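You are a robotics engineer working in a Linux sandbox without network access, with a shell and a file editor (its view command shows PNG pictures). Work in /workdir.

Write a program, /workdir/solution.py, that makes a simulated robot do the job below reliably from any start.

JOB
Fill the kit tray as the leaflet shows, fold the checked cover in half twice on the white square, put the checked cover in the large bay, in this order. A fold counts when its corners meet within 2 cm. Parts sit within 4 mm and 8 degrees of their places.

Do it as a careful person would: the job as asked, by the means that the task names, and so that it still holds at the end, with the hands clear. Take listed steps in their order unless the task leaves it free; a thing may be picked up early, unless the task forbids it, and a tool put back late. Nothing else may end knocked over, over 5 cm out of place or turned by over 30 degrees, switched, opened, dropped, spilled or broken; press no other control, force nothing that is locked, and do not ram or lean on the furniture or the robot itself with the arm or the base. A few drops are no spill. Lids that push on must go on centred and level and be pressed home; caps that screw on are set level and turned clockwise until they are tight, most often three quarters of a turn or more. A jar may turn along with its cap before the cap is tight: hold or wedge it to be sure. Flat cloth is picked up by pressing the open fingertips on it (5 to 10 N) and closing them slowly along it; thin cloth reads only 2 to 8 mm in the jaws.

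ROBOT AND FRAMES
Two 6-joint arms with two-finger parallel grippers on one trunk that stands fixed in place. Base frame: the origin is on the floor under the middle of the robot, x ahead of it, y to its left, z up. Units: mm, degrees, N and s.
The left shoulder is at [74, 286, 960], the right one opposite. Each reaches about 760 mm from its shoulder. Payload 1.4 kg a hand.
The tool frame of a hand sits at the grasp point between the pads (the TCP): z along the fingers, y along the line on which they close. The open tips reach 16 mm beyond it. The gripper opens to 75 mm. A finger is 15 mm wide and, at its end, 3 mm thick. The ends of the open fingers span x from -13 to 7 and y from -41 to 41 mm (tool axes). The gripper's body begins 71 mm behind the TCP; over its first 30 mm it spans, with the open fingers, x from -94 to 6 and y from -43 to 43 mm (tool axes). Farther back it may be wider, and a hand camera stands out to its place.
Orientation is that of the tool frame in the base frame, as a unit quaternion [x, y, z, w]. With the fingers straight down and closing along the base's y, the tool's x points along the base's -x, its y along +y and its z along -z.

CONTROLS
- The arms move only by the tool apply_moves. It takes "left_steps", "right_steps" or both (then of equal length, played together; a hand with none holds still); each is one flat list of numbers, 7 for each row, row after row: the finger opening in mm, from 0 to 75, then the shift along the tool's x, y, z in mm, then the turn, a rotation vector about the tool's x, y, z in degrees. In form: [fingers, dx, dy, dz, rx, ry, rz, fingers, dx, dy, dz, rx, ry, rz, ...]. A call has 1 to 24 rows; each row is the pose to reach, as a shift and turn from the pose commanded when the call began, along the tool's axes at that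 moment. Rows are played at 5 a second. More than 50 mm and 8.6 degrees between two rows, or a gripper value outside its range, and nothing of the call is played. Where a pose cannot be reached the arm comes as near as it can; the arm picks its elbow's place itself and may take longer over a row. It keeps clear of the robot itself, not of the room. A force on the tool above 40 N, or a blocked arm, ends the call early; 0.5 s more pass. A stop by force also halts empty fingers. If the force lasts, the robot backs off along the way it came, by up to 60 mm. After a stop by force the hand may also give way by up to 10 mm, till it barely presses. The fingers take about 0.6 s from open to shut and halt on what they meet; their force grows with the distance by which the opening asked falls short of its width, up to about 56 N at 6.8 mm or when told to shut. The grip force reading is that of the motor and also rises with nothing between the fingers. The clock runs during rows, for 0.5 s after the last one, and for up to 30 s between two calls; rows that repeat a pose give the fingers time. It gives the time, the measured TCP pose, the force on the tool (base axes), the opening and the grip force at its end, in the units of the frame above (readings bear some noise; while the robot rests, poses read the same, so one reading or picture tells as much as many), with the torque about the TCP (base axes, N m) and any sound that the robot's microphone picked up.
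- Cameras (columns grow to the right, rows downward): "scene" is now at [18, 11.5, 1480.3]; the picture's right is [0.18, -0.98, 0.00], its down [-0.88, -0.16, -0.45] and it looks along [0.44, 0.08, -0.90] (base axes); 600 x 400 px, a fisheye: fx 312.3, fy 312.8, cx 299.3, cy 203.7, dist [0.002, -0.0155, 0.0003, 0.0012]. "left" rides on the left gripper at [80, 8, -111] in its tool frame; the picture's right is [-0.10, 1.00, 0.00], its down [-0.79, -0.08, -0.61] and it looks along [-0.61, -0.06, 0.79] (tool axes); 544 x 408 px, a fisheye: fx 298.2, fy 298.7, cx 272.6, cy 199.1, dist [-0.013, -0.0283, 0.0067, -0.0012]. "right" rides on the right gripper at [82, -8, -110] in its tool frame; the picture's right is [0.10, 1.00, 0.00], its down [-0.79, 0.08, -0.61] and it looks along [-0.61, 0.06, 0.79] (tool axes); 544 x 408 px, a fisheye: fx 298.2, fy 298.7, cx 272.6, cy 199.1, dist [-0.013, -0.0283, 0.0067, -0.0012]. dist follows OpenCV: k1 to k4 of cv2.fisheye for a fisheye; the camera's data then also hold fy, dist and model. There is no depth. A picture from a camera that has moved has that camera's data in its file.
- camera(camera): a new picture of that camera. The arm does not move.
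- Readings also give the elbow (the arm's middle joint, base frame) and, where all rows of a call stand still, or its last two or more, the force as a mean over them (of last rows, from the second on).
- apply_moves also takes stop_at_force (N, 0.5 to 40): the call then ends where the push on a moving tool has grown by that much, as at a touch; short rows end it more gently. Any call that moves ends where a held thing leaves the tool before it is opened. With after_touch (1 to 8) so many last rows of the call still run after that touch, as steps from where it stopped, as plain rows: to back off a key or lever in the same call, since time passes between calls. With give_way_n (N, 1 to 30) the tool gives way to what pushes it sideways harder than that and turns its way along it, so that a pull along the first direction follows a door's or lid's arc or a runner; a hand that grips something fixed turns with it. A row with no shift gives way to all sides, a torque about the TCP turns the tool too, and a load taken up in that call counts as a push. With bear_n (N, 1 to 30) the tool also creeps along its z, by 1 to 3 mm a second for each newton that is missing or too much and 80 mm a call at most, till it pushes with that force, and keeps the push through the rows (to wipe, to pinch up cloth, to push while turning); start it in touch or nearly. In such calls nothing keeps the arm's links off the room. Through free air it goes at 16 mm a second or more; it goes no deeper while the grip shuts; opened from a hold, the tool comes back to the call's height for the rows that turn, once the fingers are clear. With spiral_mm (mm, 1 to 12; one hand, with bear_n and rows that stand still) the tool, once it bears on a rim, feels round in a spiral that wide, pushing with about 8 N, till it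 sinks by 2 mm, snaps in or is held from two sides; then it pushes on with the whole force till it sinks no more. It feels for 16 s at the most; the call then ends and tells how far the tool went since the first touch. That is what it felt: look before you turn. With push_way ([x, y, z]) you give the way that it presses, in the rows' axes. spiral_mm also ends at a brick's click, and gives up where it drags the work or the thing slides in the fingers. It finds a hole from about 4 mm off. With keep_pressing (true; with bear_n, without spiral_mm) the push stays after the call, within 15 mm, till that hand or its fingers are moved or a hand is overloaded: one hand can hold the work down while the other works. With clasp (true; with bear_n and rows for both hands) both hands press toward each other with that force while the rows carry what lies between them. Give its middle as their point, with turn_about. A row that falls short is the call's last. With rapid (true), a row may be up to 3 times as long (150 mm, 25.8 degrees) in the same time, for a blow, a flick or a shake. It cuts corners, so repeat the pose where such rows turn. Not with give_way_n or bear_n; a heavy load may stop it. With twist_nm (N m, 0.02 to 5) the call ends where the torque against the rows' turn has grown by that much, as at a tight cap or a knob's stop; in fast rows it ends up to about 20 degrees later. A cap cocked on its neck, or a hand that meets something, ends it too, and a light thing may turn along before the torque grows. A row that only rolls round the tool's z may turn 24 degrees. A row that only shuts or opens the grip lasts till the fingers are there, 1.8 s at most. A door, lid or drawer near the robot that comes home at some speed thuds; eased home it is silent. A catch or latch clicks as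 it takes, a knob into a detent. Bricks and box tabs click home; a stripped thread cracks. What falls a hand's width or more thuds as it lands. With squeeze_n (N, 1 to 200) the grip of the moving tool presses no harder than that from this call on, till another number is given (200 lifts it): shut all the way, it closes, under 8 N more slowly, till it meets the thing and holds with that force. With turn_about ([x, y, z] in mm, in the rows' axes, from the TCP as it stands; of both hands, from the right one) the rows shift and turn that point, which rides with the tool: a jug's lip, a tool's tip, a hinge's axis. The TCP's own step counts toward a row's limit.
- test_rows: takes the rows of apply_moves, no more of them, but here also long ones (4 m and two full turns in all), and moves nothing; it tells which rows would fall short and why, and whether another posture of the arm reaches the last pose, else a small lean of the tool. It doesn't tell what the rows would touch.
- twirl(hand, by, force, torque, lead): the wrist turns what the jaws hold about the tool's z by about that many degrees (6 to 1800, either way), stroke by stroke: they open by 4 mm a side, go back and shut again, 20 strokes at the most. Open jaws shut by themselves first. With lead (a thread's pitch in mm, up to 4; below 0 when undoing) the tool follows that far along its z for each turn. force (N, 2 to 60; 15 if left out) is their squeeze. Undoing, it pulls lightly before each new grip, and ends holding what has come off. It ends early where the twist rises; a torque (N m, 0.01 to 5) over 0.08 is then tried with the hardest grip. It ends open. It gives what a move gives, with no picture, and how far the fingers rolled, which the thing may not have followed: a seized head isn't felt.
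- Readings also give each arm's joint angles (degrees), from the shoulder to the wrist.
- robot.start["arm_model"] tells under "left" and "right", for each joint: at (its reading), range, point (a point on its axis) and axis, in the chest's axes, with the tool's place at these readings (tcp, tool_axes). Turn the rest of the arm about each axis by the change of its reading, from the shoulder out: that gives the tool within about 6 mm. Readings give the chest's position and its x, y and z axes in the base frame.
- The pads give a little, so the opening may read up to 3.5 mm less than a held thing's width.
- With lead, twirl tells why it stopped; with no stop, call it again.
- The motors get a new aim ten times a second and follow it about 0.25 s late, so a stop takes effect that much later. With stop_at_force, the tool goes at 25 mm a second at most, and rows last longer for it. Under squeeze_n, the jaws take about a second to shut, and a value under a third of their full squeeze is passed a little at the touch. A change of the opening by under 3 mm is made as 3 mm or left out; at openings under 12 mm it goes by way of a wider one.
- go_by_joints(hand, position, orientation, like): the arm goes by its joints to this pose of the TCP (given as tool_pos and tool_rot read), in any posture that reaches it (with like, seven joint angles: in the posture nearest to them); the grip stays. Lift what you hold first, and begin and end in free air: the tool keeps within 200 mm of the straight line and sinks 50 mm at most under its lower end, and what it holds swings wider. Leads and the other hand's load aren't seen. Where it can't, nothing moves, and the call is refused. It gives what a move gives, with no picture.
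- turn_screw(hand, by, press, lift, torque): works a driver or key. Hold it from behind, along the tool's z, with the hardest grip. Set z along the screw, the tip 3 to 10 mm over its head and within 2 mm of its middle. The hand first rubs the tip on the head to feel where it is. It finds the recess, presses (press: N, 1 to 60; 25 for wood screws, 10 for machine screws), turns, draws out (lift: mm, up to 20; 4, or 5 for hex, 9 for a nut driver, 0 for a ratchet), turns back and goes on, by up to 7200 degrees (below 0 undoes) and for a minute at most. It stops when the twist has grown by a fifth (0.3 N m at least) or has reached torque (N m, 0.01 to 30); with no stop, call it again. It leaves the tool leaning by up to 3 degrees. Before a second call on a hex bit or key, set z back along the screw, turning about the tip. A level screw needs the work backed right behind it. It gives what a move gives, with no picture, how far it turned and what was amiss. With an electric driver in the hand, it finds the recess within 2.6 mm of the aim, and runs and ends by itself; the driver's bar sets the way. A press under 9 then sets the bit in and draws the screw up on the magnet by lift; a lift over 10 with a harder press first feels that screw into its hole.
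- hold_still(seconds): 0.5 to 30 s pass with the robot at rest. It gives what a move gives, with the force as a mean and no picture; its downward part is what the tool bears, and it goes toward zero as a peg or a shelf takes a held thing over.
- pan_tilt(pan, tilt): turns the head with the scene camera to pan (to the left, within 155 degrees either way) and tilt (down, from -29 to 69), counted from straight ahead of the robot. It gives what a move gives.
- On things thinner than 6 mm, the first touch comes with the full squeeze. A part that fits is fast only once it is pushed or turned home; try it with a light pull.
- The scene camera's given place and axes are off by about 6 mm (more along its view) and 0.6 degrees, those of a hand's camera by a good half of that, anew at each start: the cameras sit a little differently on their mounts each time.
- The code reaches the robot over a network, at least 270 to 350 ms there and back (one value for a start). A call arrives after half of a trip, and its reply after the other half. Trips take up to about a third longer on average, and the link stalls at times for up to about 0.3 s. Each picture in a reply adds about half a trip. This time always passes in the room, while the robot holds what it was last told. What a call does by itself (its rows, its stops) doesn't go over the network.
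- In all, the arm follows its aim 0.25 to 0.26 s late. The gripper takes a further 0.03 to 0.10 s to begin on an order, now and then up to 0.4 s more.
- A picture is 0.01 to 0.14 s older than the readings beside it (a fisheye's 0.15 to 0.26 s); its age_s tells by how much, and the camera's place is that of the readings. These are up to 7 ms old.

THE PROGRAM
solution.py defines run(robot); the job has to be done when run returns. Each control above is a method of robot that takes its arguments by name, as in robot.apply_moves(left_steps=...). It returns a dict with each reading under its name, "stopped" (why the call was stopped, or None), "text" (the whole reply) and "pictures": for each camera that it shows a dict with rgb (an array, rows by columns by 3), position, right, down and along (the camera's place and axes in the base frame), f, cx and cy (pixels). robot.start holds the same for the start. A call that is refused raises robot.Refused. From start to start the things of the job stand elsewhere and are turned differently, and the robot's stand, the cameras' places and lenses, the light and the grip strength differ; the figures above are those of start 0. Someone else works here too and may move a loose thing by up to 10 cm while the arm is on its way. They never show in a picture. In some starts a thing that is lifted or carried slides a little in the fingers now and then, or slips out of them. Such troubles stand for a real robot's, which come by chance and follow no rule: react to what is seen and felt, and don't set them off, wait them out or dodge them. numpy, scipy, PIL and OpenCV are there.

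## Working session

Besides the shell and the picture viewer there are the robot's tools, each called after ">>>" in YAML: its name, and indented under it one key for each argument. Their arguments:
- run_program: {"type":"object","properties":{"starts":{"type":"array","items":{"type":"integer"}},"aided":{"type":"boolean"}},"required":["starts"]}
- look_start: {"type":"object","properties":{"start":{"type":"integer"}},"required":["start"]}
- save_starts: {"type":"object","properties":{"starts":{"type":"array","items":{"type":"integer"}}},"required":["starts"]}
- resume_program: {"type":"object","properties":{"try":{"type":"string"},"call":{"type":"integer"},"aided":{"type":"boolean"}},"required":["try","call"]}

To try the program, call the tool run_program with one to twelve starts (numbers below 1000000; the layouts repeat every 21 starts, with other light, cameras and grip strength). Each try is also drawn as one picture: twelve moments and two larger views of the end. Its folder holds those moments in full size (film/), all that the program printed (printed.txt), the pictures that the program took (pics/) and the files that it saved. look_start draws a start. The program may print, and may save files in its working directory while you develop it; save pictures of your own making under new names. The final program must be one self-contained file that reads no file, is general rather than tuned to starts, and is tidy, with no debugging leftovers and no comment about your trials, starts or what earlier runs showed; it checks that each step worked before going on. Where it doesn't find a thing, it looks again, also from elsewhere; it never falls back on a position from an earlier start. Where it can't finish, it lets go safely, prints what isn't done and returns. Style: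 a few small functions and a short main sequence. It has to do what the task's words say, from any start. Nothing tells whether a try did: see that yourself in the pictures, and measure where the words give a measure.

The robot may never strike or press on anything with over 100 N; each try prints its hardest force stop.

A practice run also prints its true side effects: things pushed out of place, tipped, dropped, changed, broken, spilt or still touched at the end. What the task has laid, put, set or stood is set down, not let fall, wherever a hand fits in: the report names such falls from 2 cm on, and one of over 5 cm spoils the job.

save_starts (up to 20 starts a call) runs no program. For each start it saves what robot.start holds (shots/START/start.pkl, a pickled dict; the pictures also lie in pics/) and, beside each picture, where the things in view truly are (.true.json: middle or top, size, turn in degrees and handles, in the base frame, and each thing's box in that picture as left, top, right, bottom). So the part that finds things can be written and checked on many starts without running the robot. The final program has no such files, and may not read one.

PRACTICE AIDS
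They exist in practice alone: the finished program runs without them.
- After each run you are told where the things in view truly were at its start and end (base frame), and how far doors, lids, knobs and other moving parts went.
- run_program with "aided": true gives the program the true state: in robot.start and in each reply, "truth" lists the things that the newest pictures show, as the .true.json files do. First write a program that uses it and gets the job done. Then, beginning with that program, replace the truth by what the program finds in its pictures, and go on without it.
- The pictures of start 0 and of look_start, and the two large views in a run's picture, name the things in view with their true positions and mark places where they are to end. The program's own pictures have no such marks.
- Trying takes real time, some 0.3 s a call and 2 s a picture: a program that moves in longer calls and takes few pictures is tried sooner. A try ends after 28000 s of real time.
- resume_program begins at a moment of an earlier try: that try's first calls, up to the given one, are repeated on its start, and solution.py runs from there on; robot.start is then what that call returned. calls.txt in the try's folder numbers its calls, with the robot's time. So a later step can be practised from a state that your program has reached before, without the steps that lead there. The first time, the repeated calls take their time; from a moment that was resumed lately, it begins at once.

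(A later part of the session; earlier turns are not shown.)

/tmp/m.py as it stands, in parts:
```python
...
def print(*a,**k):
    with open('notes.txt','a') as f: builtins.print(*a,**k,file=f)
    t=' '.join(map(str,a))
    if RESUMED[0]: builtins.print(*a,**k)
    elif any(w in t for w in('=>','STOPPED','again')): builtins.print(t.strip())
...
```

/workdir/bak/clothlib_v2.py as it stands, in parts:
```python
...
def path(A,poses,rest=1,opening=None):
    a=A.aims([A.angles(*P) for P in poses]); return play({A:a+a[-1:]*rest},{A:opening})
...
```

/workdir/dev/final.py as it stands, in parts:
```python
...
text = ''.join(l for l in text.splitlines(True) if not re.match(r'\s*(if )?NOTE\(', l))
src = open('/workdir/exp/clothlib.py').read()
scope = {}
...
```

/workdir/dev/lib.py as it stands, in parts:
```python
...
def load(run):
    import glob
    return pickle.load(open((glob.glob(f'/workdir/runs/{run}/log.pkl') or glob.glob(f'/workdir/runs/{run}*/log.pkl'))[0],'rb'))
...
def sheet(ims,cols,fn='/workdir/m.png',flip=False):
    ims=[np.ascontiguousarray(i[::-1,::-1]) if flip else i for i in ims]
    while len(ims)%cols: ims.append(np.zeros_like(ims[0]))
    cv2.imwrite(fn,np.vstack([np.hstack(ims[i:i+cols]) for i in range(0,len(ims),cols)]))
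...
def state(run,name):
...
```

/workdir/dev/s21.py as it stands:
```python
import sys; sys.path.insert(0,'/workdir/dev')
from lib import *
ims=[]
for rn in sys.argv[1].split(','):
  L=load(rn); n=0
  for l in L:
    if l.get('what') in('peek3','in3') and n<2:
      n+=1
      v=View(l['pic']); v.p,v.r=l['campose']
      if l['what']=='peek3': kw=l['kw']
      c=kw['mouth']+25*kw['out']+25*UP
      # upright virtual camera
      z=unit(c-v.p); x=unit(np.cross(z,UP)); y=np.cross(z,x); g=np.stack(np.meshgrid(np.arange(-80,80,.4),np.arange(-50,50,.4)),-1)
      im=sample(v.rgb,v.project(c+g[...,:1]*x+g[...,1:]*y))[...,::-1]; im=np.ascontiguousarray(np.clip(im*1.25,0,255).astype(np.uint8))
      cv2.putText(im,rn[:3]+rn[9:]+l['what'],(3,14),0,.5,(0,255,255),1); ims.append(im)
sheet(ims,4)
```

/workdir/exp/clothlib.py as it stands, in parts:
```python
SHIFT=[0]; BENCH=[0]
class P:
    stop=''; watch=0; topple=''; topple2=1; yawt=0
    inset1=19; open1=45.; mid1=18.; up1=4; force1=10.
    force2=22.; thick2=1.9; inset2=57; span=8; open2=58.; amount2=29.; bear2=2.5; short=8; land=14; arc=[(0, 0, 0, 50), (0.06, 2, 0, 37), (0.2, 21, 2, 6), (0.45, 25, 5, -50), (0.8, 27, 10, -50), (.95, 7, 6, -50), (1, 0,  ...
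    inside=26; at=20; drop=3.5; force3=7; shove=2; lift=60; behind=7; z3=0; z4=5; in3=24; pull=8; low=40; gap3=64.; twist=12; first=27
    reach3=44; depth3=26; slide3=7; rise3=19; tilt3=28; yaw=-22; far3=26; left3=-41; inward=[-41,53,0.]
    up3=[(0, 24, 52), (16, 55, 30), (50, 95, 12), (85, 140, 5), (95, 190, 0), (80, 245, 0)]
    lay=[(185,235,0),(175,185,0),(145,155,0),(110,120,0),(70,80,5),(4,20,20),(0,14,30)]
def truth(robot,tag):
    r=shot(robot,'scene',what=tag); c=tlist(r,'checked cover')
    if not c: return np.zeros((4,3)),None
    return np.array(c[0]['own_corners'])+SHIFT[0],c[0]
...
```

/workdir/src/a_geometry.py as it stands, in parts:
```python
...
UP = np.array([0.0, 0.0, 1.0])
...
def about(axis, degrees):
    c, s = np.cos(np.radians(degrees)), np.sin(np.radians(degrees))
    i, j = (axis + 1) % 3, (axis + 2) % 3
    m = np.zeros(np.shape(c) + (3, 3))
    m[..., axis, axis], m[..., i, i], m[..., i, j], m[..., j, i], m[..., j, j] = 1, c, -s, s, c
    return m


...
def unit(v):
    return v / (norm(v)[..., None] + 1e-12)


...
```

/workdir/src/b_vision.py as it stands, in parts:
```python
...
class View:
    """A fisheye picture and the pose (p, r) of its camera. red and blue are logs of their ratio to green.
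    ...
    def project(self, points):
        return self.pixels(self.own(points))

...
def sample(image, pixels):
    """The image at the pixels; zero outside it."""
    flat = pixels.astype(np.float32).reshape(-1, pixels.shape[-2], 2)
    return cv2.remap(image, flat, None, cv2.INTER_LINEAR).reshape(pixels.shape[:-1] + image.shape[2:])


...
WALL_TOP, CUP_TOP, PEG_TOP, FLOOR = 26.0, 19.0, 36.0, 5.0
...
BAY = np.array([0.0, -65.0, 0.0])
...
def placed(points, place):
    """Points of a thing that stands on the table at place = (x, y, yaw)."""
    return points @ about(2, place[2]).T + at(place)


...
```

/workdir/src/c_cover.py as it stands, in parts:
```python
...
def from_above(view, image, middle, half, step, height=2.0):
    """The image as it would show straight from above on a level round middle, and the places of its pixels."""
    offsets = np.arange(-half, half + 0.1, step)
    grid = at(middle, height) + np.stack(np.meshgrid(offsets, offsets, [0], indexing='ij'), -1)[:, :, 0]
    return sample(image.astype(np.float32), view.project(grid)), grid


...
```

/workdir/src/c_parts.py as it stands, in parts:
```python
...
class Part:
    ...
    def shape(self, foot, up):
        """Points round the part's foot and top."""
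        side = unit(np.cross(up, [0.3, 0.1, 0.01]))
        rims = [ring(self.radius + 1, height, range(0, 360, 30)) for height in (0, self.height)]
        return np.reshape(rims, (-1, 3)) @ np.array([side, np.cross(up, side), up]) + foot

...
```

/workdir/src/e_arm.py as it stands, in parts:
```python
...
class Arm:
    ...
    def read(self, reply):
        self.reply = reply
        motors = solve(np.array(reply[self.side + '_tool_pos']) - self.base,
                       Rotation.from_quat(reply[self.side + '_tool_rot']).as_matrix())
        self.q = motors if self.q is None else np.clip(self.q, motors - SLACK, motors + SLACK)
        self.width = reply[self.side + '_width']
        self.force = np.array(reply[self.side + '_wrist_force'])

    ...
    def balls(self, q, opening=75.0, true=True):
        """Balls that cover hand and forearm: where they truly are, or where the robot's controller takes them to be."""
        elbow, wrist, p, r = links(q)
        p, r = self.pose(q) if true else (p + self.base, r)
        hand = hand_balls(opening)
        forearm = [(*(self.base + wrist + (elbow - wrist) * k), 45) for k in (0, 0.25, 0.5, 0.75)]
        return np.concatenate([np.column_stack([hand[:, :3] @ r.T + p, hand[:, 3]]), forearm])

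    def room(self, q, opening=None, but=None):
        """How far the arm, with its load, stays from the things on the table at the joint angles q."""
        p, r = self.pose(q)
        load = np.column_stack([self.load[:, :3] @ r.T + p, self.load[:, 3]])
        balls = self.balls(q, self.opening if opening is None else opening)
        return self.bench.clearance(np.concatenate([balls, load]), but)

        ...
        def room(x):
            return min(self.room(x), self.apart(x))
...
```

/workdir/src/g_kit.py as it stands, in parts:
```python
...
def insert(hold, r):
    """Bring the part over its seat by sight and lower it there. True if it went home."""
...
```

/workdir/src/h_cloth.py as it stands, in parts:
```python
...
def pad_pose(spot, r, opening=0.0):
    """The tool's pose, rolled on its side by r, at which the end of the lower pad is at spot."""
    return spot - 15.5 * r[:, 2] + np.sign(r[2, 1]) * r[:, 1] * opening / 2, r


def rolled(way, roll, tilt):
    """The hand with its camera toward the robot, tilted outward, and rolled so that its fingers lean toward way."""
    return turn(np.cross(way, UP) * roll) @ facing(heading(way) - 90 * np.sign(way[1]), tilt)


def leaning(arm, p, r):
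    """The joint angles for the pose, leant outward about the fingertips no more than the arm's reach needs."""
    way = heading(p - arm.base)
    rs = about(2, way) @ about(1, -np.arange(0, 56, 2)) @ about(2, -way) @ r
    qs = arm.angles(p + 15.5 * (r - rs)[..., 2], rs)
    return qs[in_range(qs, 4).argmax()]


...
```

```bash
cd /workdir; cat src/g_kit.py
```

```text
# ---------------------------------------------------------------- planning the way of a part

TILTS, YAWS = np.r_[0:48:4, 48:64:2], np.arange(-180, 180, 10)
HOVER = 60.0


def pad(part, r, up):
    """Where the part's grip point lies in the tool: a hand that leans far out takes it higher up, with the very tips."""
    tilt = np.degrees(np.arccos(np.minimum(-(up @ r)[..., 2:], 1)))
    higher = np.maximum(0, np.interp(tilt, (54, 60), (24, 35)) - part.grip)
    ahead = 10 if lying(up) else np.interp(tilt, (49, 60, 62), (7, 14, 18))
    return np.array([-1.5, 0, 0]) + ahead * UP - higher * (up @ r)


def grasp_pose(part, foot, r, up):
    return foot + part.grip * up - dot(r, pad(part, r, up)[..., None, :]), r


def grasp_costs(arm, part, foot, yaws, gap, tilts=TILTS, up=UP):
    """How awkward it is to hold the part on foot, by tilt and yaw; endless where the arm cannot."""
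    p, r = grasp_pose(part, foot, facing(yaws, tilts[:, None]), up)
    low, high = arm.angles(p, r), arm.angles(p + HOVER * UP, r)
    costs = (low[..., 4] / 40) ** 2 + (low[..., 5] / 90) ** 2 + (42 / low[..., 2]) ** 4 + ((tilts[:, None] - 12) / 25) ** 2
    costs[tilts > 60] += 20
    costs[~(in_range(low, 4) & in_range(high, 2))] = np.inf
    for k in zip(*np.nonzero(costs < np.inf)):
        room = arm.room(low[k], 2 * part.radius + gap, part)
        costs[k] += 12 / (room + 2) if room > -0.5 and arm.reaches(low[k]) else np.inf
    return costs


def stopovers(bench, part):
    """Free spots on the table from which the tray is within easy reach, the handiest first."""
    feet = patch(at(part.foot), 360, 20)
    bare = sample(table_red(bench.view).astype(np.float32), bench.view.project(feet[:, None] + ring(40, 0, range(0, 360, 30))))
    others = [other.foot for other in bench.parts if other.foot is not None and other is not part]
    feet = feet[(bare.min(1) > 0.5) & (cdist(feet, others).min(1) > 90) & (norm(feet - part.foot) > 70)]
    out = np.min([norm((feet - arm.base)[:, :2]) for arm in bench.arms], 0)
    return feet[np.argsort(abs(out - 420) + 0.15 * norm(feet - part.foot))]


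def plan_transfer(bench, part):
    """The arm, its hand's turn at the part and at the goal, and the stopover (foot, up) if the goal is not the seat."""
    spin = 0.0 if part.lettering is None else wrap(bench.tray[2] - 90 - part.lettering)
    picks = {arm: grasp_costs(arm, part, part.foot, YAWS, 20) for arm in bench.arms}
    astray = abs(wrap(YAWS - YAWS[:, None])) * (part.lettering is not None)

    def best(foot, penalty, gap):
        plans = [(np.inf,)]
        for arm, pick in picks.items():
            usable = pick.min(1) < np.inf
            if usable.any():
                place = grasp_costs(arm, part, foot, YAWS + spin, gap, TILTS[usable])
                costs = pick[usable, :, None] + place[:, None] + penalty
                tilt, here, there = np.unravel_index(costs.argmin(), costs.shape)
                tilt = TILTS[usable][tilt]
                plans.append((costs.min(), arm, facing(YAWS[here], tilt), facing(YAWS[there] + spin, tilt)))
        return min(plans, key=lambda plan: plan[0])
    cost, *direct = best(bench.seat(part) + 4 * UP, 1000 * astray, 8)
    NOTE('plan', None, part=part, cost=cost, plan=direct)
    if cost > 12:
        for foot in stopovers(bench, part)[:40]:
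            price, *plan = best(foot, astray / 12, 14)
            if price < np.inf:
                return *plan, (foot, UP)
    if cost > 1000:
        raise Trouble(f'the {part.name} is out of reach')
    return *direct, None


def plan_raising(bench, part):
    """The like for a part on its side. A hand that can lean back at it stands it up; any other lays it in the open."""
    ends, tilts = [(part.foot, part.up)], np.array([-32, -16, 0, 16, 32, 44])
    if part.reversible:
        ends.append((part.foot + part.height * part.up, -part.up))
    picks = [(cost + 30 * (tilt > -32), arm, tilt, foot, up) for arm, (foot, up) in product(bench.arms, ends)
             for tilt, (cost,) in zip(tilts, grasp_costs(arm, part, foot, [heading(up)], 16, tilts, up))]
    cost, arm, tilt, part.foot, part.up = min(picks, key=lambda pick: pick[0])
    NOTE('plan', None, part=part, cost=cost, plan=(arm, facing(heading(part.up), tilt), facing(heading(part.up), tilt)))
    for foot in stopovers(bench, part)[:200 * (cost < np.inf)]:
        yaw, lean, up = heading(foot - arm.base), tilt + 90, UP
        if tilt > -32:
            lean, up = tilt, about(2, yaw)[:, 0]
            foot = foot + part.radius * UP - part.height / 2 * up
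        if all(grasp_costs(arm, part, foot, [yaw], 16, np.array([angle]), up) < 12 for angle in {lean, lean if up[2] else -32}):
            return arm, facing(heading(part.up), tilt), facing(yaw, lean), (foot, up)
    raise Trouble(f'the fallen {part.name} is out of reach')


# ---------------------------------------------------------------- moving a part

class Hold:
    """A part in a hand. foot and up are in the tool's axes."""

    def __init__(self, arm, part):
        self.arm, self.part = arm, part
        p, r = arm.pose()
        foot, up = (part.foot - p) @ r, unit(part.up @ r * [1, 0, 1])
        self.foot, self.up, _ = self.fit(arm.look(), foot * [1, 0, 1], up, [0.5, 0.7, 0.3, 0.3, 0.3, 0], (4, 3, 2, 2))
        part.foot, part.fallen = None, True

    def fit(self, view, foot, up, spread, spans):
        p, r = self.arm.pose()
        foot, up, count = self.part.fit(view, p + r @ foot, r @ up, np.diag(spread) @ np.kron(np.eye(2), r.T), spans)
        return (foot - p) @ r, up @ r, count

    def measure(self):
        """Look whether the part has slid in the hand. Gives the view; raises Trouble if the part is gone."""
        arm, part = self.arm, self.part
        if arm.width < 2 * part.radius - 9:
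            arm.load = arm.load[:0]
            raise Trouble(f'the {part.name} is not in the hand')
        view, (p, r) = arm.look(), arm.pose()
        slips = np.array(list(product(range(-12, 13, 3), range(-30, 10, 3), range(-40, 41, 8))))
        ups = about(1, slips[:, 2]) @ self.up
        feet = self.foot + part.grip * (self.up - ups) + slips[:, :1] * np.cross([0, 1, 0], self.up) + slips[:, 1:2] * self.up
        k = (part.match(view, p + feet @ r.T, ups @ r.T) - norm(slips / [40, 80, 120])).argmax()
        guesses = [(self.foot - slide * self.up, self.up) for slide in (0, 5, 10, 15, 20, -6)] + [(feet[k], ups[k])]
        kept = self.fit(view, self.foot, self.up, [0.02] * 6, (2,))[2]
        slid = max((self.fit(view, *guess, [2, 0.5, 4, 0.3, 1.5, 0], (7, 5, 3, 2, 2)) for guess in guesses),
                   key=lambda fit: fit[2] - 100 * norm(fit[1] - self.up))
        NOTE('held', arm, hold=self, view=view, slid=slid, score=0, kept=kept)
        if slid[2] > 1.15 * kept + 12:
            self.foot, self.up, _ = slid
        arm.load = np.pad(part.shape(self.foot, self.up), ((0, 0), (0, 1)))
        return view

    def pose(self, foot, r, up=UP):
        """The tool's pose, turned about like r, that stands the part on foot."""
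        axis = np.cross(r @ self.up, up)
        r = turn(unit(axis) * np.degrees(np.arctan2(norm(axis), up @ r @ self.up))) @ r
        return foot - r @ self.foot, r

    def where(self):
        p, r = self.arm.pose()
        return p + r @ self.foot, r @ self.up

    def lift(self):
        """Raise the part to the height at which it is carried."""
        (p, r), height = self.arm.pose(), self.where()[0][2] - TABLE
        rises = [rise for rise in (2, 5, 10, 18, 30, 45, HOVER) if height + rise < HOVER + 12]
        if rises:
            trace(self.arm, [(p + rise * UP, r) for rise in rises], rest=3)

    def release(self):
        """Open the fingers a little and draw them up."""
        arm, part, (p, r) = self.arm, self.part, self.arm.pose()
        part.foot, part.up, part.lettering = *self.where(), None
        part.fallen = lying(part.up)
        arm.load = arm.load[:0]
        wide = 2 * part.radius + 8
        arm.follow([arm.q] * 4, wide, learn=False)
        arm.follow([leaning(arm, p + height * UP, r) for height in (2, 6, 12, 20, 30, 45, HOVER)], rest=3, learn=False)


def spot_closely(arm, part):
    """Just where the part's foot is, as seen between the open fingers."""
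    view, offsets = arm.look(), np.array(list(product(range(-16, 17, 4), repeat=3)))
    NOTE('look', arm, part=part, view=view)
    scores = part.match(view, part.foot + offsets, part.up) - norm(offsets) / 150
    foot, _, count = part.fit_resting(view, [part.foot, part.foot + offsets[scores.argmax()]], part.up, (0, -9, 9))
    NOTE('close', None, score=scores.max(), count=count, off=foot - part.foot)
    if scores.max() < 0.2 or count < 25:
        raise Trouble(f'the {part.name} is not where it was')
    return foot


def approach(arm, part, r):
    """Bring the open hand over the part. False if what it sees there calls for a new plan."""
    foot, up, known, opening = part.foot, part.up, part.lettering is not None, min(75.0, 2 * part.radius + 20)
    arm.travel(arm.angles(*grasp_pose(part, foot + HOVER * UP - r[:, 2] * [80, 80, 0], r, up)), opening=opening, rest=3)
    view = arm.look()
    NOTE('look', arm, part=part, view=view)
    if not arm.bench.spot(view, part, patch(foot, 120, 4)):
        part.fallen = True
        raise Trouble(f'the {part.name} is not where it was')
    if part.labelled and not known and not lying(part.up):
        part.lettering = read_label(view, part.foot + part.height * UP)
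        return False
    if part.up @ up < 0 and part.reversible:
        part.foot, part.up = part.foot + part.height * part.up, -part.up
    return norm(part.foot - foot) < 25 and part.up @ up > 0.99 and in_range(arm.angles(*grasp_pose(part, part.foot, r, up)), 2)


def take(arm, part, r):
    """Come down round the part by sight, grip it and lift it."""
    point, grip = pad(part, r, part.up), part.grip * part.up
    arm.move(*grasp_pose(part, part.foot + 55 * UP, r, part.up), 12, rest=0, learn=False)
    arm.move(*grasp_pose(part, part.foot + 30 * UP, r, part.up), 8, rest=3)
    arm.steer(point, part.foot + grip + 30 * UP, 1.5)

    def miss():
        p, axes = arm.pose()
        return part.foot + grip - p - axes @ point
    for count, weight in enumerate((1, 1, 0.5, 0.3)):
        arm.shift(miss() if count and norm(miss()) > 6 else miss() * UP, 4)
        arm.steer(point, part.foot + grip, 1.0)
        part.foot = part.foot + weight * (spot_closely(arm, part) - part.foot)
        if norm(miss()) < 2.5:
            break
    NOTE('miss', None, miss=miss())
    if norm(miss()) > 5:
        raise Trouble(f'the hand does not get round the {part.name}')
    play({arm: [solve(*arm.sent)] * 6}, {arm: 0.0}, squeeze_n=25)
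    hold = Hold(arm, part)
    hold.lift()
    hold.measure()
    return hold


def see_seat(arm, part, view, shape):
    """The part's seat and the tray's up, as the hand's camera sees them past the shape."""
    bench, usable = arm.bench, unhidden(view)
    for hidden in [shape] + [other.shape(other.foot, other.up) for other in bench.parts if other.foot is not None]:
        if view.own(hidden)[:, 2].min() > 20:
            usable &= ~covered(view, hidden)
    expected = view.own(at(bench.tray)), view.r.T @ about(2, bench.tray[2])
    p, r, share, count = fit_tray(view, *expected, (8, 6, 4, 3, 2, 2), usable, 5.0, 0.7)
    if share < 0.7:
        p, r, share, count = max((p, r, share, count), search_tray(view, *expected, usable), key=lambda fit: fit[3])
    NOTE('tray', arm, share=share, count=count, off=view.p + view.r @ (p + r @ part.seat) - bench.seat(part), up=view.r @ r[:, 2])
    if share < 0.5 or count < 40:
        raise TrayMoved('the tray is not where it was')
    return view.p + view.r @ (p + r @ part.seat), view.r @ r[:, 2]


def insert(hold, r):
    """Bring the part over its seat by sight and lower it there. True if it went home."""
    arm, part = hold.arm, hold.part
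    depth = part.entry - FLOOR

    def sight():
        view = hold.measure()
        seat, up = see_seat(arm, part, view, part.shape(*hold.where()))
        NOTE('off', arm, off=hold.where()[0] - seat, lean=hold.where()[1] - up)
        return seat, up, hold.where()[0] - seat
    arm.travel(leaning(arm, *hold.pose(arm.bench.seat(part) + 70 * UP, r)), rest=3)
    seat, up, off = sight()
    arm.move(*hold.pose(seat + (depth + 10) * up, r, up), 7, rest=3)
    for aside in np.outer((0, 0, 1.5, -1.5), np.cross(r[:, 1], UP)):
        for _ in range(4):
            arm.steer(hold.foot, seat + aside + (depth + 6) * up, 0.4)
            rise = (seat + (depth + 3) * up - hold.where()[0])[2]
            if abs(rise) > 1.5:
                arm.shift(rise * up)
                arm.steer(hold.foot, seat + aside + (depth + 3) * up, 0.4)
            seat, up, off = sight()
            if norm((off - aside)[:2]) < 0.7:
                break
        arm.shift((1 - off[2]) * up)
        seat, up, off = sight()
        if off[2] < depth / 2:
            return True
    return False


def set_down(hold, r, foot, up):
    arm = hold.arm
    hold.lift()
    arm.travel(leaning(arm, *hold.pose(foot + HOVER * UP, r, up)), rest=3)
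    hold.measure()
    arm.move(*hold.pose(foot + 10 * UP, r, up), 8, rest=3)
    arm.shift((foot - 2 * UP - hold.where()[0]) * UP)


def check_seat(arm, part):
    """Look whether the part, just let go, stands in its seat."""
    view = arm.look()
    seat, up = see_seat(arm, part, view, part.shape(part.foot, part.up))
    score = part.match(view, patch(seat, 3, 1.5)).max()
    foot, _, count = part.fit(view, seat, up, np.diag([1, 1, 6, 0.5, 0.5, 0])[:5])
    if part.labelled:
        part.lettering = read_label(view, foot + part.height * up)
    askew = part.labelled and abs(wrap(arm.bench.tray[2] - 90 - part.lettering)) > 5
    NOTE('check', arm, view=view, part=part, score=score, off=foot - seat, count=count, seat=seat)
    part.seated = score > 0.2 and norm(foot - seat) < 5 and not askew


def transfer(bench, part):
    """Take the part to its seat, or a step toward it."""
    for _ in range(4):
        arm, here, there, stopover = (plan_raising if lying(part.up) else plan_transfer)(bench, part)
        for other in bench.arms:
            if other is not arm:
                other.park()
        if approach(arm, part, here):
            break
    else:
        return
    origin = part.foot
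    hold = take(arm, part, here)
    try:
        home = stopover is None and insert(hold, there)
    except TrayMoved:
        home = False
    if not home:
        set_down(hold, *((there, *stopover) if stopover else (here, origin, UP)))
    hold.release()
    NOTE('released', arm, part=part, home=home)
    if home:
        check_seat(arm, part)


def search(bench, part):
    """Look for a part that the head does not see, with the hands' cameras."""
    for arm, yaw in product(bench.arms[::-1], (0, 35, -35)):
        q = arm.angles(arm.base + about(2, yaw) @ [330, 0, 20], facing(yaw, 15))
        arm.travel(q, rest=3)
        found = bench.spot(arm.look(), part, bench.ground())
        arm.park()
        if found:
            return
    raise Trouble(f'the {part.name} is not in sight')
```

```bash
cd /workdir; for d in runs/163_start*; do echo "${d#runs/} $(grep -o 'gap [0-9-]*' $d/notes.txt | tr '\n' ' ')"; done; python3 dev/s21.py 163_start13,163_start11,163_start12,163_start4,163_start20,163_start18,163_start8,163_start9; python3 - <<'EOF'
import sys; sys.path.insert(0,'/workdir/dev')
from lib import *
for rn in '163_start13 163_start11 163_start12 163_start4 163_start20 163_start18 163_start8 163_start9 163_start3 163_start7'.split():
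    L=load(rn)
    print(rn,[(l['what'],np.round(l['force']).astype(int).tolist()) for l in L if l.get('what') in('in3','on3','held3')])
EOF
```

```text
163_start0 
163_start11 gap 38 gap 12 gap 25 
163_start12 gap 32 gap 9 gap 21 
163_start13 gap 35 gap 18 gap 26 
163_start18 gap 33 gap 8 gap 23 
163_start20 gap 31 gap 12 gap 17 
163_start3 gap 29 gap 4 gap 22 
163_start4 gap 29 gap 12 gap 18 
163_start6 
163_start7 gap 30 gap 2 gap 19 
163_start8 gap 31 gap 11 gap 25 
163_start9 gap 31 gap 6 gap 25 
163_start13 [('in3', [0, 1, 0]), ('on3', [-3, 0, 2]), ('held3', [1, 0, 2])]
163_start11 [('in3', [-1, -3, 4]), ('on3', [-2, -3, 0]), ('held3', [0, 0, 1])]
163_start12 [('in3', [-2, -4, 3]), ('on3', [-4, -3, 1]), ('held3', [4, 4, -1])]
163_start4 [('in3', [-2, -3, 2]), ('on3', [-4, -4, 2]), ('held3', [4, 3, 1])]
163_start20 [('in3', [-2, -2, 1]), ('on3', [-3, -2, 1]), ('held3', [0, 0, 2])]
163_start18 [('in3', [-1, -4, 2]), ('on3', [-2, -1, 2]), ('held3', [0, 0, 1])]
163_start8 [('in3', [-2, -4, 2]), ('on3', [-2, -2, 2]), ('held3', [-1, -1, 1])]
163_start9 [('in3', [-1, -3, 2]), ('on3', [-3, -2, 1]), ('held3', [1, 0, 1])]
163_start3 [('in3', [-1, -3, 1]), ('on3', [-2, -1, 1]), ('held3', [0, 1, 1])]
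163_start7 [('in3', [0, -2, 1]), ('on3', [-4, -3, 1]), ('held3', [0, 1, 2])]
```

View /workdir/m.png

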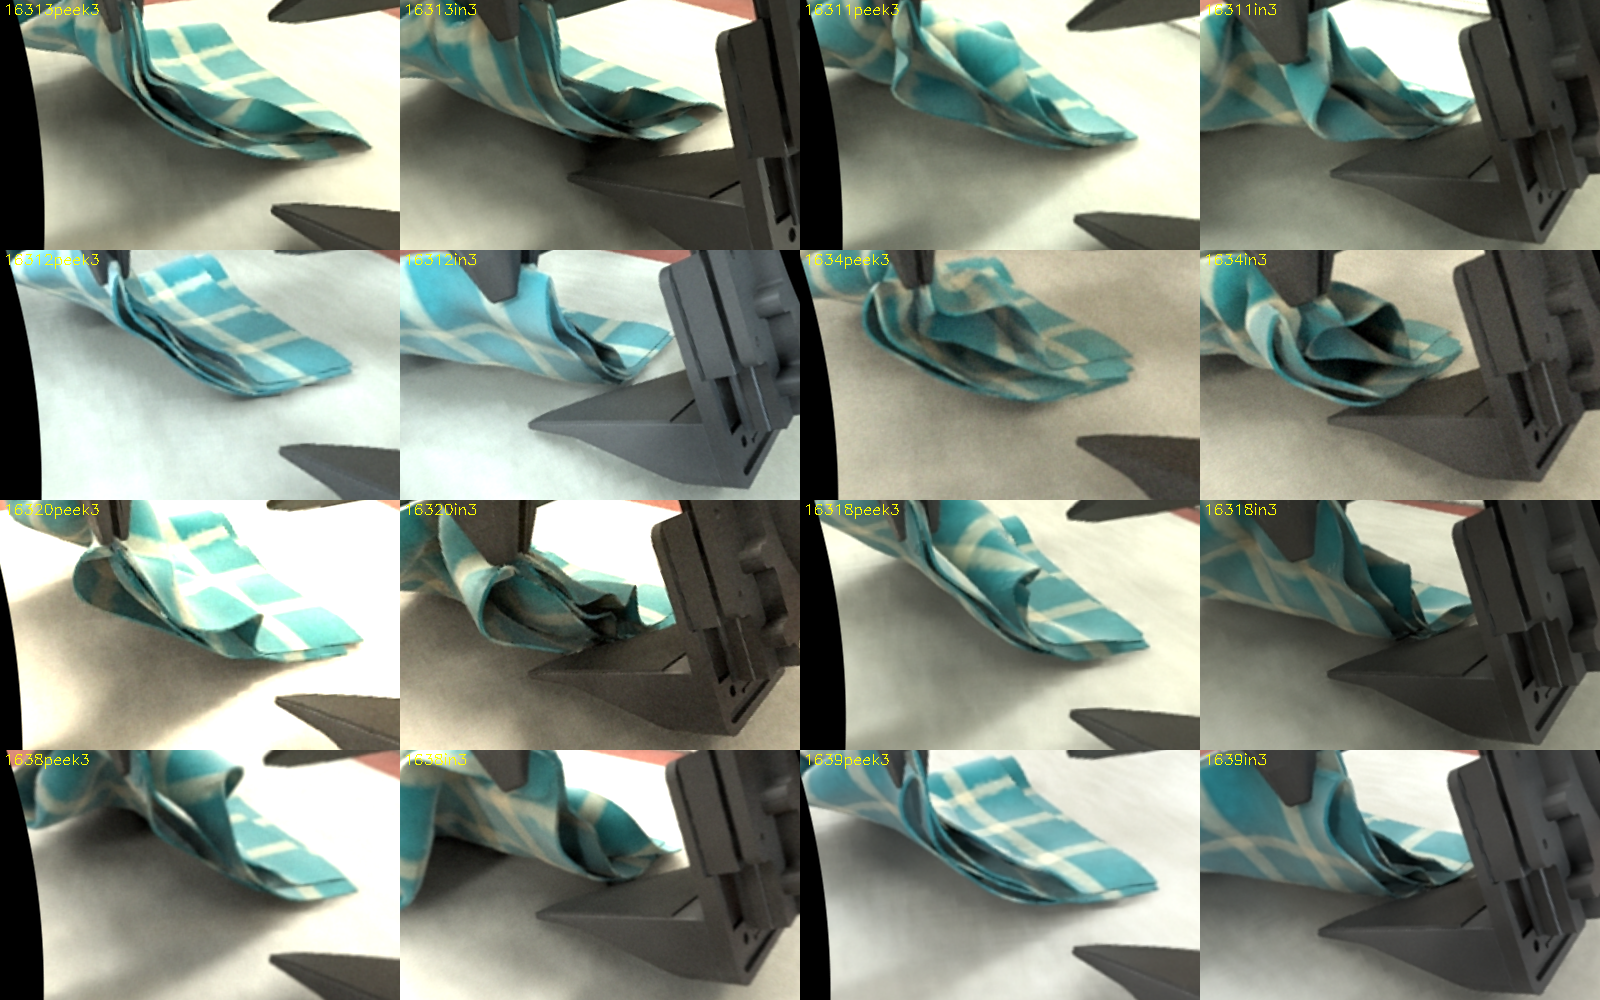

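```bash
cd /workdir; python3 - <<'EOF'
import sys; sys.path.insert(0,'/workdir/dev')
from lib import *
ims=[]
for rn in '163_start11 163_start3 163_start8 163_start7 163_start18 163_start12'.split():
    L=load(rn)
    e=[l for l in L if l.get('what')=='end'][0]; b=[t for t in e['truth'] if t['name']=='large bay'][0]; c=[t for t in e['truth'] if t['name']=='checked cover'][0]
    l=[l for l in L if l.get('what')=='laid3'][0]; p,r=l['pose']; k=np.array([t for t in l['truth'] if t['name']=='checked cover'][0]['own_corners'])
    print(rn,b['top'],b['size'],'laid',np.round(k-b['top']).astype(int).tolist(),'end',np.round(np.array(c['own_corners'])-b['top']).astype(int).tolist(),'tip',np.round(p+15.5*r[:,2]-b['top']),np.round(r[:,2],2))
    v=View(e['pic']); im,_=from_above(v,v.rgb,b['top'],130,.7,20); ims.append(np.ascontiguousarray(np.clip(im[::-1,::-1,::-1],0,255).astype(np.uint8)))
    v=View(l['pic']); ims.append(cv2.resize(np.ascontiguousarray(v.rgb[:,68:476,::-1].astype(np.uint8)),ims[-1].shape[:2]))
sheet(ims,4)
EOF
```

```text
163_start11 [275.0, -190.0, 745.0] [186.0, 190.0] laid [[27, -6, 89], [37, -7, 90], [36, -7, 94], [29, -7, 92]] end [[53, -52, 22], [56, -73, 1], [63, -74, 1], [55, -55, 20]] tip [13. 10. 50.] [ 0.39  0.28 -0.88]
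163_start3 [301.0, -182.0, 745.0] [186.0, 190.0] laid [[58, -45, 50], [63, -47, 49], [63, -49, 54], [61, -47, 51]] end [[68, -68, 6], [77, -73, 1], [77, -76, 2], [72, -70, 4]] tip [ 31. -31.  16.] [ 0.26  0.59 -0.76]
163_start8 [325.0, -190.0, 745.0] [186.0, 190.0] laid [[59, -43, 43], [62, -52, 41], [66, -51, 44], [58, -54, 51]] end [[67, -68, 6], [70, -73, 1], [73, -72, 2], [65, -80, 3]] tip [ 36. -34.  15.] [ 0.33  0.55 -0.77]
163_start7 [325.0, -190.0, 745.0] [186.0, 190.0] laid [[71, -51, 53], [68, -56, 52], [68, -57, 56], [74, -54, 54]] end [[78, -76, 6], [79, -81, 1], [80, -84, 2], [81, -78, 4]] tip [ 37. -42.  17.] [ 0.34  0.56 -0.76]
163_start18 [325.0, -240.0, 745.0] [186.0, 190.0] laid [[46, -47, 45], [52, -47, 38], [53, -47, 43], [48, -52, 48]] end [[51, -70, 7], [61, -69, 1], [59, -72, 2], [53, -76, 3]] tip [ 17. -42.  16.] [ 0.33  0.56 -0.76]
163_start12 [325.0, -140.0, 745.0] [186.0, 190.0] laid [[53, -47, 48], [54, -49, 42], [54, -49, 45], [49, -52, 48]] end [[60, -70, 5], [61, -71, 1], [61, -71, 3], [57, -74, 4]] tip [ 25. -38.  17.] [ 0.32  0.57 -0.76]
```

View /workdir/m.png

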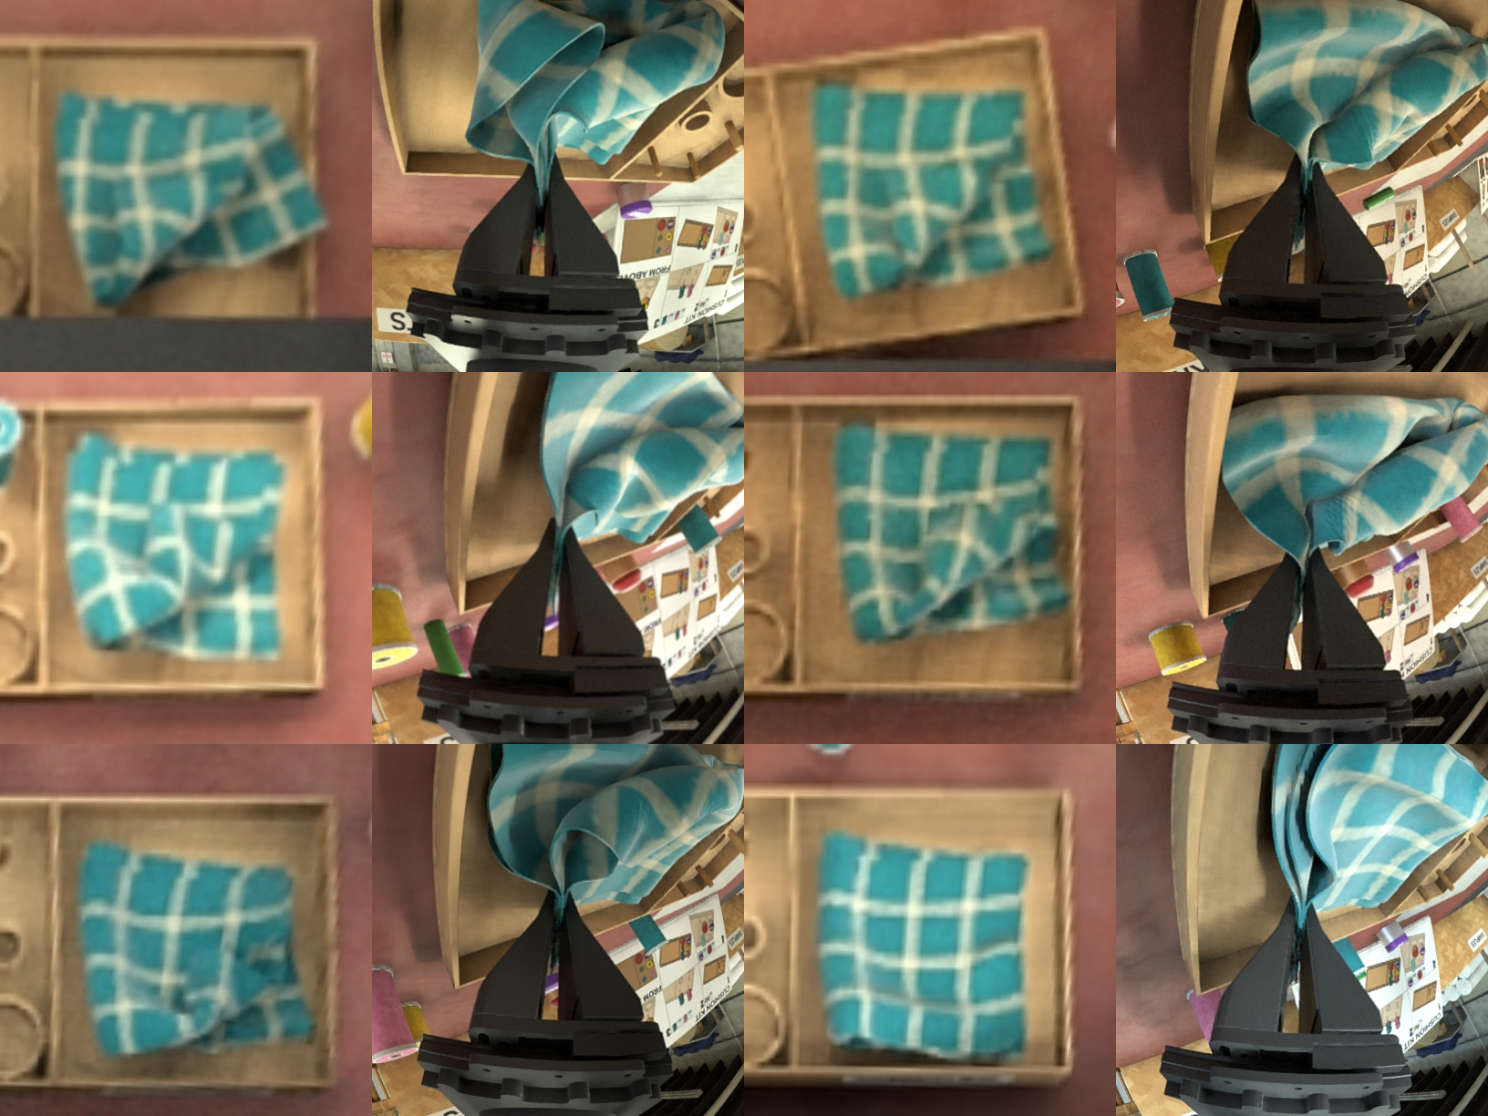

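```bash
cd /workdir; cat dev/lib.py | head -50; python3 - <<'EOF'
import json,glob
for s in range(21):
    f=glob.glob(f'/workdir/shots/{s}/**/*scene*.true.json',recursive=True)
    if not f: continue
    T=json.load(open(f[0])); T=T if isinstance(T,list) else T.get('things',T)
    print(s,[(t['name'][:6],[round(x) for x in (t.get('top') or t.get('centre'))[:2]],t.get('turn')) for t in T if t['name'] in('large bay','white square','pincushion')])
EOF
```

```text
import glob,pickle,sys,time,json
for _f in sorted(glob.glob('/workdir/src/[a-y]_*.py')): exec(compile(open(_f).read(),_f,'exec'))
np.set_printoptions(precision=2,suppress=True,linewidth=200)
def NOTE(*a,**k): pass
def load(run):
    import glob
    return pickle.load(open((glob.glob(f'/workdir/runs/{run}/log.pkl') or glob.glob(f'/workdir/runs/{run}*/log.pkl'))[0],'rb'))
def draw(view,pts,col=(0,255,0),im=None,k=2):
    if im is None: im=cv2.resize(view.rgb.astype(np.uint8)[...,::-1],None,fx=k,fy=k,interpolation=cv2.INTER_CUBIC)
    for u in np.reshape(pts,(-1,2)): cv2.circle(im,tuple(int(round(c)) for c in ((u+.5)*k-.5)*4),3,col,-1,cv2.LINE_AA,2)
    return im
def sheet(ims,cols,fn='/workdir/m.png',flip=False):
    ims=[np.ascontiguousarray(i[::-1,::-1]) if flip else i for i in ims]
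    while len(ims)%cols: ims.append(np.zeros_like(ims[0]))
    cv2.imwrite(fn,np.vstack([np.hstack(ims[i:i+cols]) for i in range(0,len(ims),cols)]))
def picture(run,name):
    d=json.load(open(f'/workdir/runs/{run}/pics/{name}.json')); d['rgb']=cv2.imread(f'/workdir/runs/{run}/pics/{name}.png')[...,::-1].copy(); return d
class FakeRobot:
    def __init__(s): s.start=pickle.load(open('/workdir/shots/0/start.pkl','rb'))
class FakePart:
    def __init__(s,xy,r,h): s.a=(*xy,*xy,r,h)
    def post(s): return s.a
def fake(s,filled=True):
    from layouts import layout
    Ly=layout(s); rb=FakeRobot(); b=Bench(rb)
    b.square=np.array([*[t for t in Ly if t['name']=='white square'][0]['top'][:2],0.]); b.tray=b.square+[-60,-365,0]
    lf=[t for t in Ly if t['name']=='leaflet']; b.leaflet=np.array([*lf[0]['centre'][:2],lf[0]['yaw']+90]) if lf else b.square+[330,-90,0]
    if filled: 
        for p in b.parts: p.foot=b.seat(p)
    arms=[Arm(rb,x,b) for x in('left','right')]
    for A in arms: A.errors=A.errors*0
    return b,arms,np.array([t for t in Ly if t['name']=='checked cover'][0]['own_corners']),Ly
def state(run,name):
    S=pickle.load(open(f'/workdir/runs/{run}/state_{name}.pkl','rb')); rb=FakeRobot()
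    b=Bench(rb); b.__dict__.update(S['bench']); b.parts=kit()
    for p,v in zip(b.parts,S['parts']): p.foot,p.up,p.lettering=v
    for p,v in zip(b.parts,S['seated']): p.seated=v
    for d in S['arms']:
        A=Arm.__new__(Arm); A.__dict__.update(d); A.robot,A.bench=rb,b; b.arms.append(A)
    return b
0 [('pincus', [580, -78], None), ('white ', [435, 140], None), ('large ', [375, -290], None)]
1 [('pincus', [568, -243], None), ('white ', [435, 190], None), ('large ', [375, -240], None)]
2 [('pincus', [583, -137], None), ('white ', [385, 290], None), ('large ', [325, -140], None)]
3 [('pincus', [588, -196], None), ('white ', [385, 240], None), ('large ', [325, -190], None)]
4 [('pincus', [674, -22], None), ('white ', [485, 290], None), ('large ', [425, -140], None)]
5 [('pincus', [765, -247], None), ('white ', [435, 140], None), ('large ', [375, -290], None)]
6 [('pincus', [697, -375], None), ('white ', [435, 190], None), ('large ', [375, -240], None)]
7 [('pincus', [534, -73], None), ('white ', [385, 240], None), ('large ', [325, -190], None)]
8 [('pincus', [527, -58], None), ('white ', [385, 240], None), ('large ', [325, -190], None)]
9 [('pincus', [612, -322], None), ('white ', [435, 140], None), ('large ', [375, -290], None)]
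10 [('pincus', [511, -82], None), ('white ', [385, 240], None), ('large ', [325, -190], None)]
11 [('pincus', [660, -106], None), ('white ', [335, 240], None), ('large ', [275, -190], None)]
12 [('pincus', [397, -339], None), ('white ', [385, 290], None), ('large ', [325, -140], None)]
13 [('pincus', [519, -291], None), ('white ', [385, 140], None), ('large ', [325, -290], None)]
14 [('pincus', [632, -165], None), ('white ', [385, 240], None), ('large ', [325, -190], None)]
15 [('pincus', [560, -336], None), ('white ', [385, 240], None), ('large ', [325, -190], None)]
16 [('pincus', [562, -27], None), ('white ', [385, 190], None), ('large ', [325, -240], None)]
17 [('pincus', [495, -177], None), ('white ', [385, 140], None), ('large ', [325, -290], None)]
18 [('pincus', [735, -129], None), ('white ', [385, 190], None), ('large ', [325, -240], None)]
19 [('pincus', [494, -145], None), ('white ', [385, 240], None), ('large ', [325, -190], None)]
```

```bash
cd /workdir; cat > dev/s31.py <<'EOF'
import sys; sys.path.insert(0,'/workdir/dev')
from lib import *
src=open('/workdir/exp/clothlib.py').read(); exec(src[src.index('class P:'):src.index('def truth(')])
def margin(arm,q):
    x,y,z,radii=arm.balls(q,true=False).T
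    ledge=np.max([x-172,z-862,abs(y)-465],0); sh=np.maximum(np.hypot(x-60,abs(y)-300)-60,z-1080)
    return (ledge-radii).min(),(sh-radii).min()
for rn in sys.argv[1].split(','):
  b=state(rn,'folded'); arm=b.arms[1]; print(rn,b.tray,arm.errors[6:9])
  inward=np.array(P.inward); way=about(2,b.tray[2]+P.yaw)@unit(inward)
  last=placed(BAY+[P.far3,P.left3,FLOOR],b.tray)
  keys=[(last+a*way+h*UP,roll) for a,h,roll in P.lay]
  for tilt in (28,20,12,4):
    qs=[leaning(arm,*pad_pose(s,rolled(way,roll,tilt))) for s,roll in keys]
    print(' tilt',tilt,[tuple(np.round(margin(arm,q)).astype(int).tolist()) for q in qs],np.round(qs[-1]),np.round(qs[-2]),[round(arm.room(q,4)) for q in qs[-2:]])
EOF
python3 dev/s31.py 163_start11,163_start3,163_start8,163_start13,163_start12,163_start18; grep -o "## 199.*" runs/163_start11/notes.txt; sed -n 195,203p runs/163_start11/calls.txt; grep -l "robot's body" runs/1[56]*/notes.txt
```

```text
163_start11 [ 275.78 -112.15   -0.01] [-8.55 15.03  0.92]
 tilt 28 [(114, 100), (69, 77), (65, 60), (57, 42), (22, 21), (-22, 25), (-18, 29)] [ -8.  18. 150.  -4.  36.   8.] [ -0.  10. 154.  -5.  25.   4.] [20, 14]
 tilt 20 [(115, 102), (69, 81), (67, 65), (63, 47), (42, 26), (-8, 39), (-3, 42)] [ -6.  21. 142.  10.  34.  12.] [  1.  14. 145.   8.  23.   6.] [21, 15]
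 tilt 12 [(117, 101), (68, 81), (70, 67), (70, 50), (60, 44), (8, 40), (14, 65)] [ -4.  26. 133.  23.  32.  15.] [  2.  19. 136.  20.  22.   8.] [22, 15]
 tilt 4 [(119, 96), (69, 85), (73, 79), (77, 70), (76, 59), (27, 68), (33, 86)] [ -2.  31. 124.  34.  30.  17.] [  4.  25. 127.  31.  20.  10.] [23, 16]
163_start3 [ 288.   -112.8     8.03] [13.03  8.88 -1.33]
 tilt 28 [(121, 100), (77, 68), (66, 49), (61, 37), (20, 22), (10, 39), (16, 36)] [ -6.  20. 144.  -2.  40.  15.] [  1.  12. 149.  -6.  29.  10.] [20, 14]
 tilt 20 [(120, 103), (76, 82), (67, 67), (65, 49), (37, 28), (23, 38), (30, 56)] [ -4.  23. 136.  11.  37.  18.] [  2.  16. 141.   7.  27.  12.] [21, 15]
 tilt 12 [(119, 103), (75, 84), (70, 69), (72, 51), (53, 46), (38, 51), (46, 78)] [ -2.  28. 127.  23.  34.  20.] [  4.  21. 132.  18.  24.  14.] [22, 15]
 tilt 4 [(119, 99), (74, 87), (71, 80), (79, 71), (67, 59), (55, 78), (64, 102)] [  0.  33. 119.  34.  31.  22.] [  6.  27. 123.  29.  22.  15.] [23, 16]
163_start8 [ 331.28 -118.69    0.84] [11.08  4.16  2.28]
 tilt 28 [(118, 101), (100, 77), (94, 61), (60, 43), (19, 22), (25, 35), (29, 50)] [ -7.  23. 141.  -3.  36.   6.] [ -0.  17. 144.  -5.  25.   3.] [20, 14]
 tilt 20 [(118, 101), (103, 80), (101, 65), (79, 49), (39, 46), (39, 45), (44, 69)] [ -5.  26. 132.  11.  34.  10.] [  1.  20. 135.   8.  23.   5.] [21, 15]
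 tilt 12 [(119, 98), (106, 86), (108, 80), (96, 71), (56, 59), (54, 70), (60, 92)] [ -4.  31. 122.  24.  32.  13.] [  2.  25. 126.  21.  22.   7.] [22, 15]
 tilt 4 [(119, 90), (111, 79), (115, 73), (112, 64), (71, 57), (72, 97), (78, 117)] [ -2.  37. 113.  36.  30.  15.] [  3.  31. 117.  33.  20.   9.] [23, 16]
163_start13 [ 321.74 -221.24   -0.13] [-0.05  4.07  2.43]
 tilt 28 [(117, 68), (99, 62), (92, 39), (60, 28), (19, 22), (27, 45), (30, 79)] [-26.  29. 129.  18.  39.  33.] [-21.  20. 137.   9.  31.  28.] [20, 14]
 tilt 20 [(117, 78), (101, 70), (98, 61), (79, 47), (38, 27), (40, 64), (45, 96)] [-23.  32. 121.  29.  35.  35.] [-18.  24. 129.  21.  27.  29.] [21, 15]
 tilt 12 [(118, 91), (104, 82), (105, 67), (96, 49), (55, 57), (56, 85), (61, 115)] [-20.  36. 113.  39.  30.  36.] [-15.  28. 121.  31.  22.  30.] [22, 15]
 tilt 4 [(118, 101), (108, 81), (112, 71), (111, 71), (70, 57), (73, 108), (80, 136)] [-18.  41. 105.  48.  26.  36.] [-13.  34. 112.  40.  19.  30.] [23, 16]
163_start12 [326.4  -75.53   0.01] [10.46 -5.    0.04]
 tilt 28 [(120, 98), (98, 81), (90, 66), (61, 53), (19, 38), (27, 35), (30, 41)] [  5.  22. 145. -14.  31.  -1.] [ 12.  16. 146. -11.  19.  -3.] [20, 14]
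 tilt 20 [(120, 95), (101, 84), (94, 79), (80, 71), (38, 60), (40, 42), (45, 60)] [  5.  25. 136.   1.  31.   4.] [ 12.  20. 137.   3.  20.   0.] [21, 15]
 tilt 12 [(120, 88), (104, 78), (101, 74), (97, 66), (55, 56), (55, 67), (61, 83)] [  6.  29. 126.  16.  31.   8.] [ 12.  25. 127.  16.  20.   3.] [22, 15]
 tilt 4 [(121, 102), (107, 102), (109, 90), (112, 81), (70, 74), (72, 94), (79, 109)] [  7.  35. 116.  29.  30.  11.] [ 13.  30. 117.  28.  20.   5.] [23, 16]
163_start18 [ 317.5  -178.47   -0.19] [-29.89  -7.84   4.22]
 tilt 28 [(114, 99), (99, 74), (93, 59), (63, 41), (22, 24), (35, 48), (39, 75)] [-14.  28. 132.  12.  37.  21.] [ -9.  21. 137.   7.  27.  18.] [20, 14]
 tilt 20 [(114, 101), (103, 78), (101, 63), (84, 47), (43, 55), (49, 68), (55, 94)] [-12.  32. 123.  26.  34.  24.] [ -7.  25. 128.  20.  24.  20.] [21, 15]
 tilt 12 [(114, 99), (107, 86), (108, 79), (104, 70), (63, 57), (67, 92), (73, 116)] [-10.  36. 113.  38.  31.  27.] [ -5.  30. 119.  32.  22.  21.] [22, 15]
 tilt 4 [(115, 96), (112, 80), (117, 73), (121, 63), (80, 66), (86, 117), (93, 139)] [ -8.  42. 104.  50.  28.  29.] [ -4.  36. 109.  44.  19.  23.] [23, 16]
## 199 stow>sweep>trace>follow>play  ["d as far as the arm can: row 12 (row 12: the arm would meet the robot's body; short by 5.0 mm and 1.0 degrees)"]
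195 416.9 s camera
196 421.6 s apply_moves
197 422.0 s camera
198 422.6 s camera
199 426.1 s apply_moves
200 427.3 s go_by_joints
201 427.6 s camera
202 430.9 s apply_moves
203 435.4 s apply_moves
runs/153_start33/notes.txt
runs/163_start11/notes.txt
```

```bash
cd /workdir; cat > dev/s32.py <<'EOF'
import sys; sys.path.insert(0,'/workdir/dev')
from lib import *
for rn in sys.argv[1].split(','):
  try: L=load(rn)
  except Exception: continue
  for i,l in enumerate(L):
    if l.get('what')=='pulled':
      v=View(l['pic']); v.p,v.r=l['campose']; p,r=l['pose']
      s=''
      for ys,zs in(((9,11,13,15),(4,6,8,10,12)),((8,10,12),(0,3,6,9)),((10,13,16),(-6,-3,0,3))):
        spots=p+np.array([(0,-np.sign(r[2,1])*y,z) for y in ys for z in zs])@r.T
        x=sample(v.red,v.project(spots[None])); s+=' %.2f (%.2f)'%((x<-.21).mean(),np.median(x))
      print(rn,s)
EOF
python3 dev/s32.py $(ls -d runs/163_start* runs/162_start* runs/157_start* runs/158_start* | sed 's/runs.//' | tr '\n' ',' | sed 's/,$//') | awk '$2>0.0||$4>0||$6>0'
```

```text
157_start24  0.45 (-0.17) 0.25 (-0.08) 0.17 (-0.07)
157_start31  0.40 (-0.17) 0.25 (-0.19) 0.25 (-0.04)
157_start34  0.00 (0.27) 0.00 (0.13) 0.08 (0.04)
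158_start33  0.05 (0.09) 0.08 (0.10) 0.25 (0.02)
163_start0  0.15 (-0.06) 0.08 (-0.05) 0.42 (-0.18)
163_start18  0.00 (0.21) 0.08 (0.16) 0.00 (0.15)
163_start6  0.95 (-0.44) 0.58 (-0.36) 0.42 (-0.15)
```

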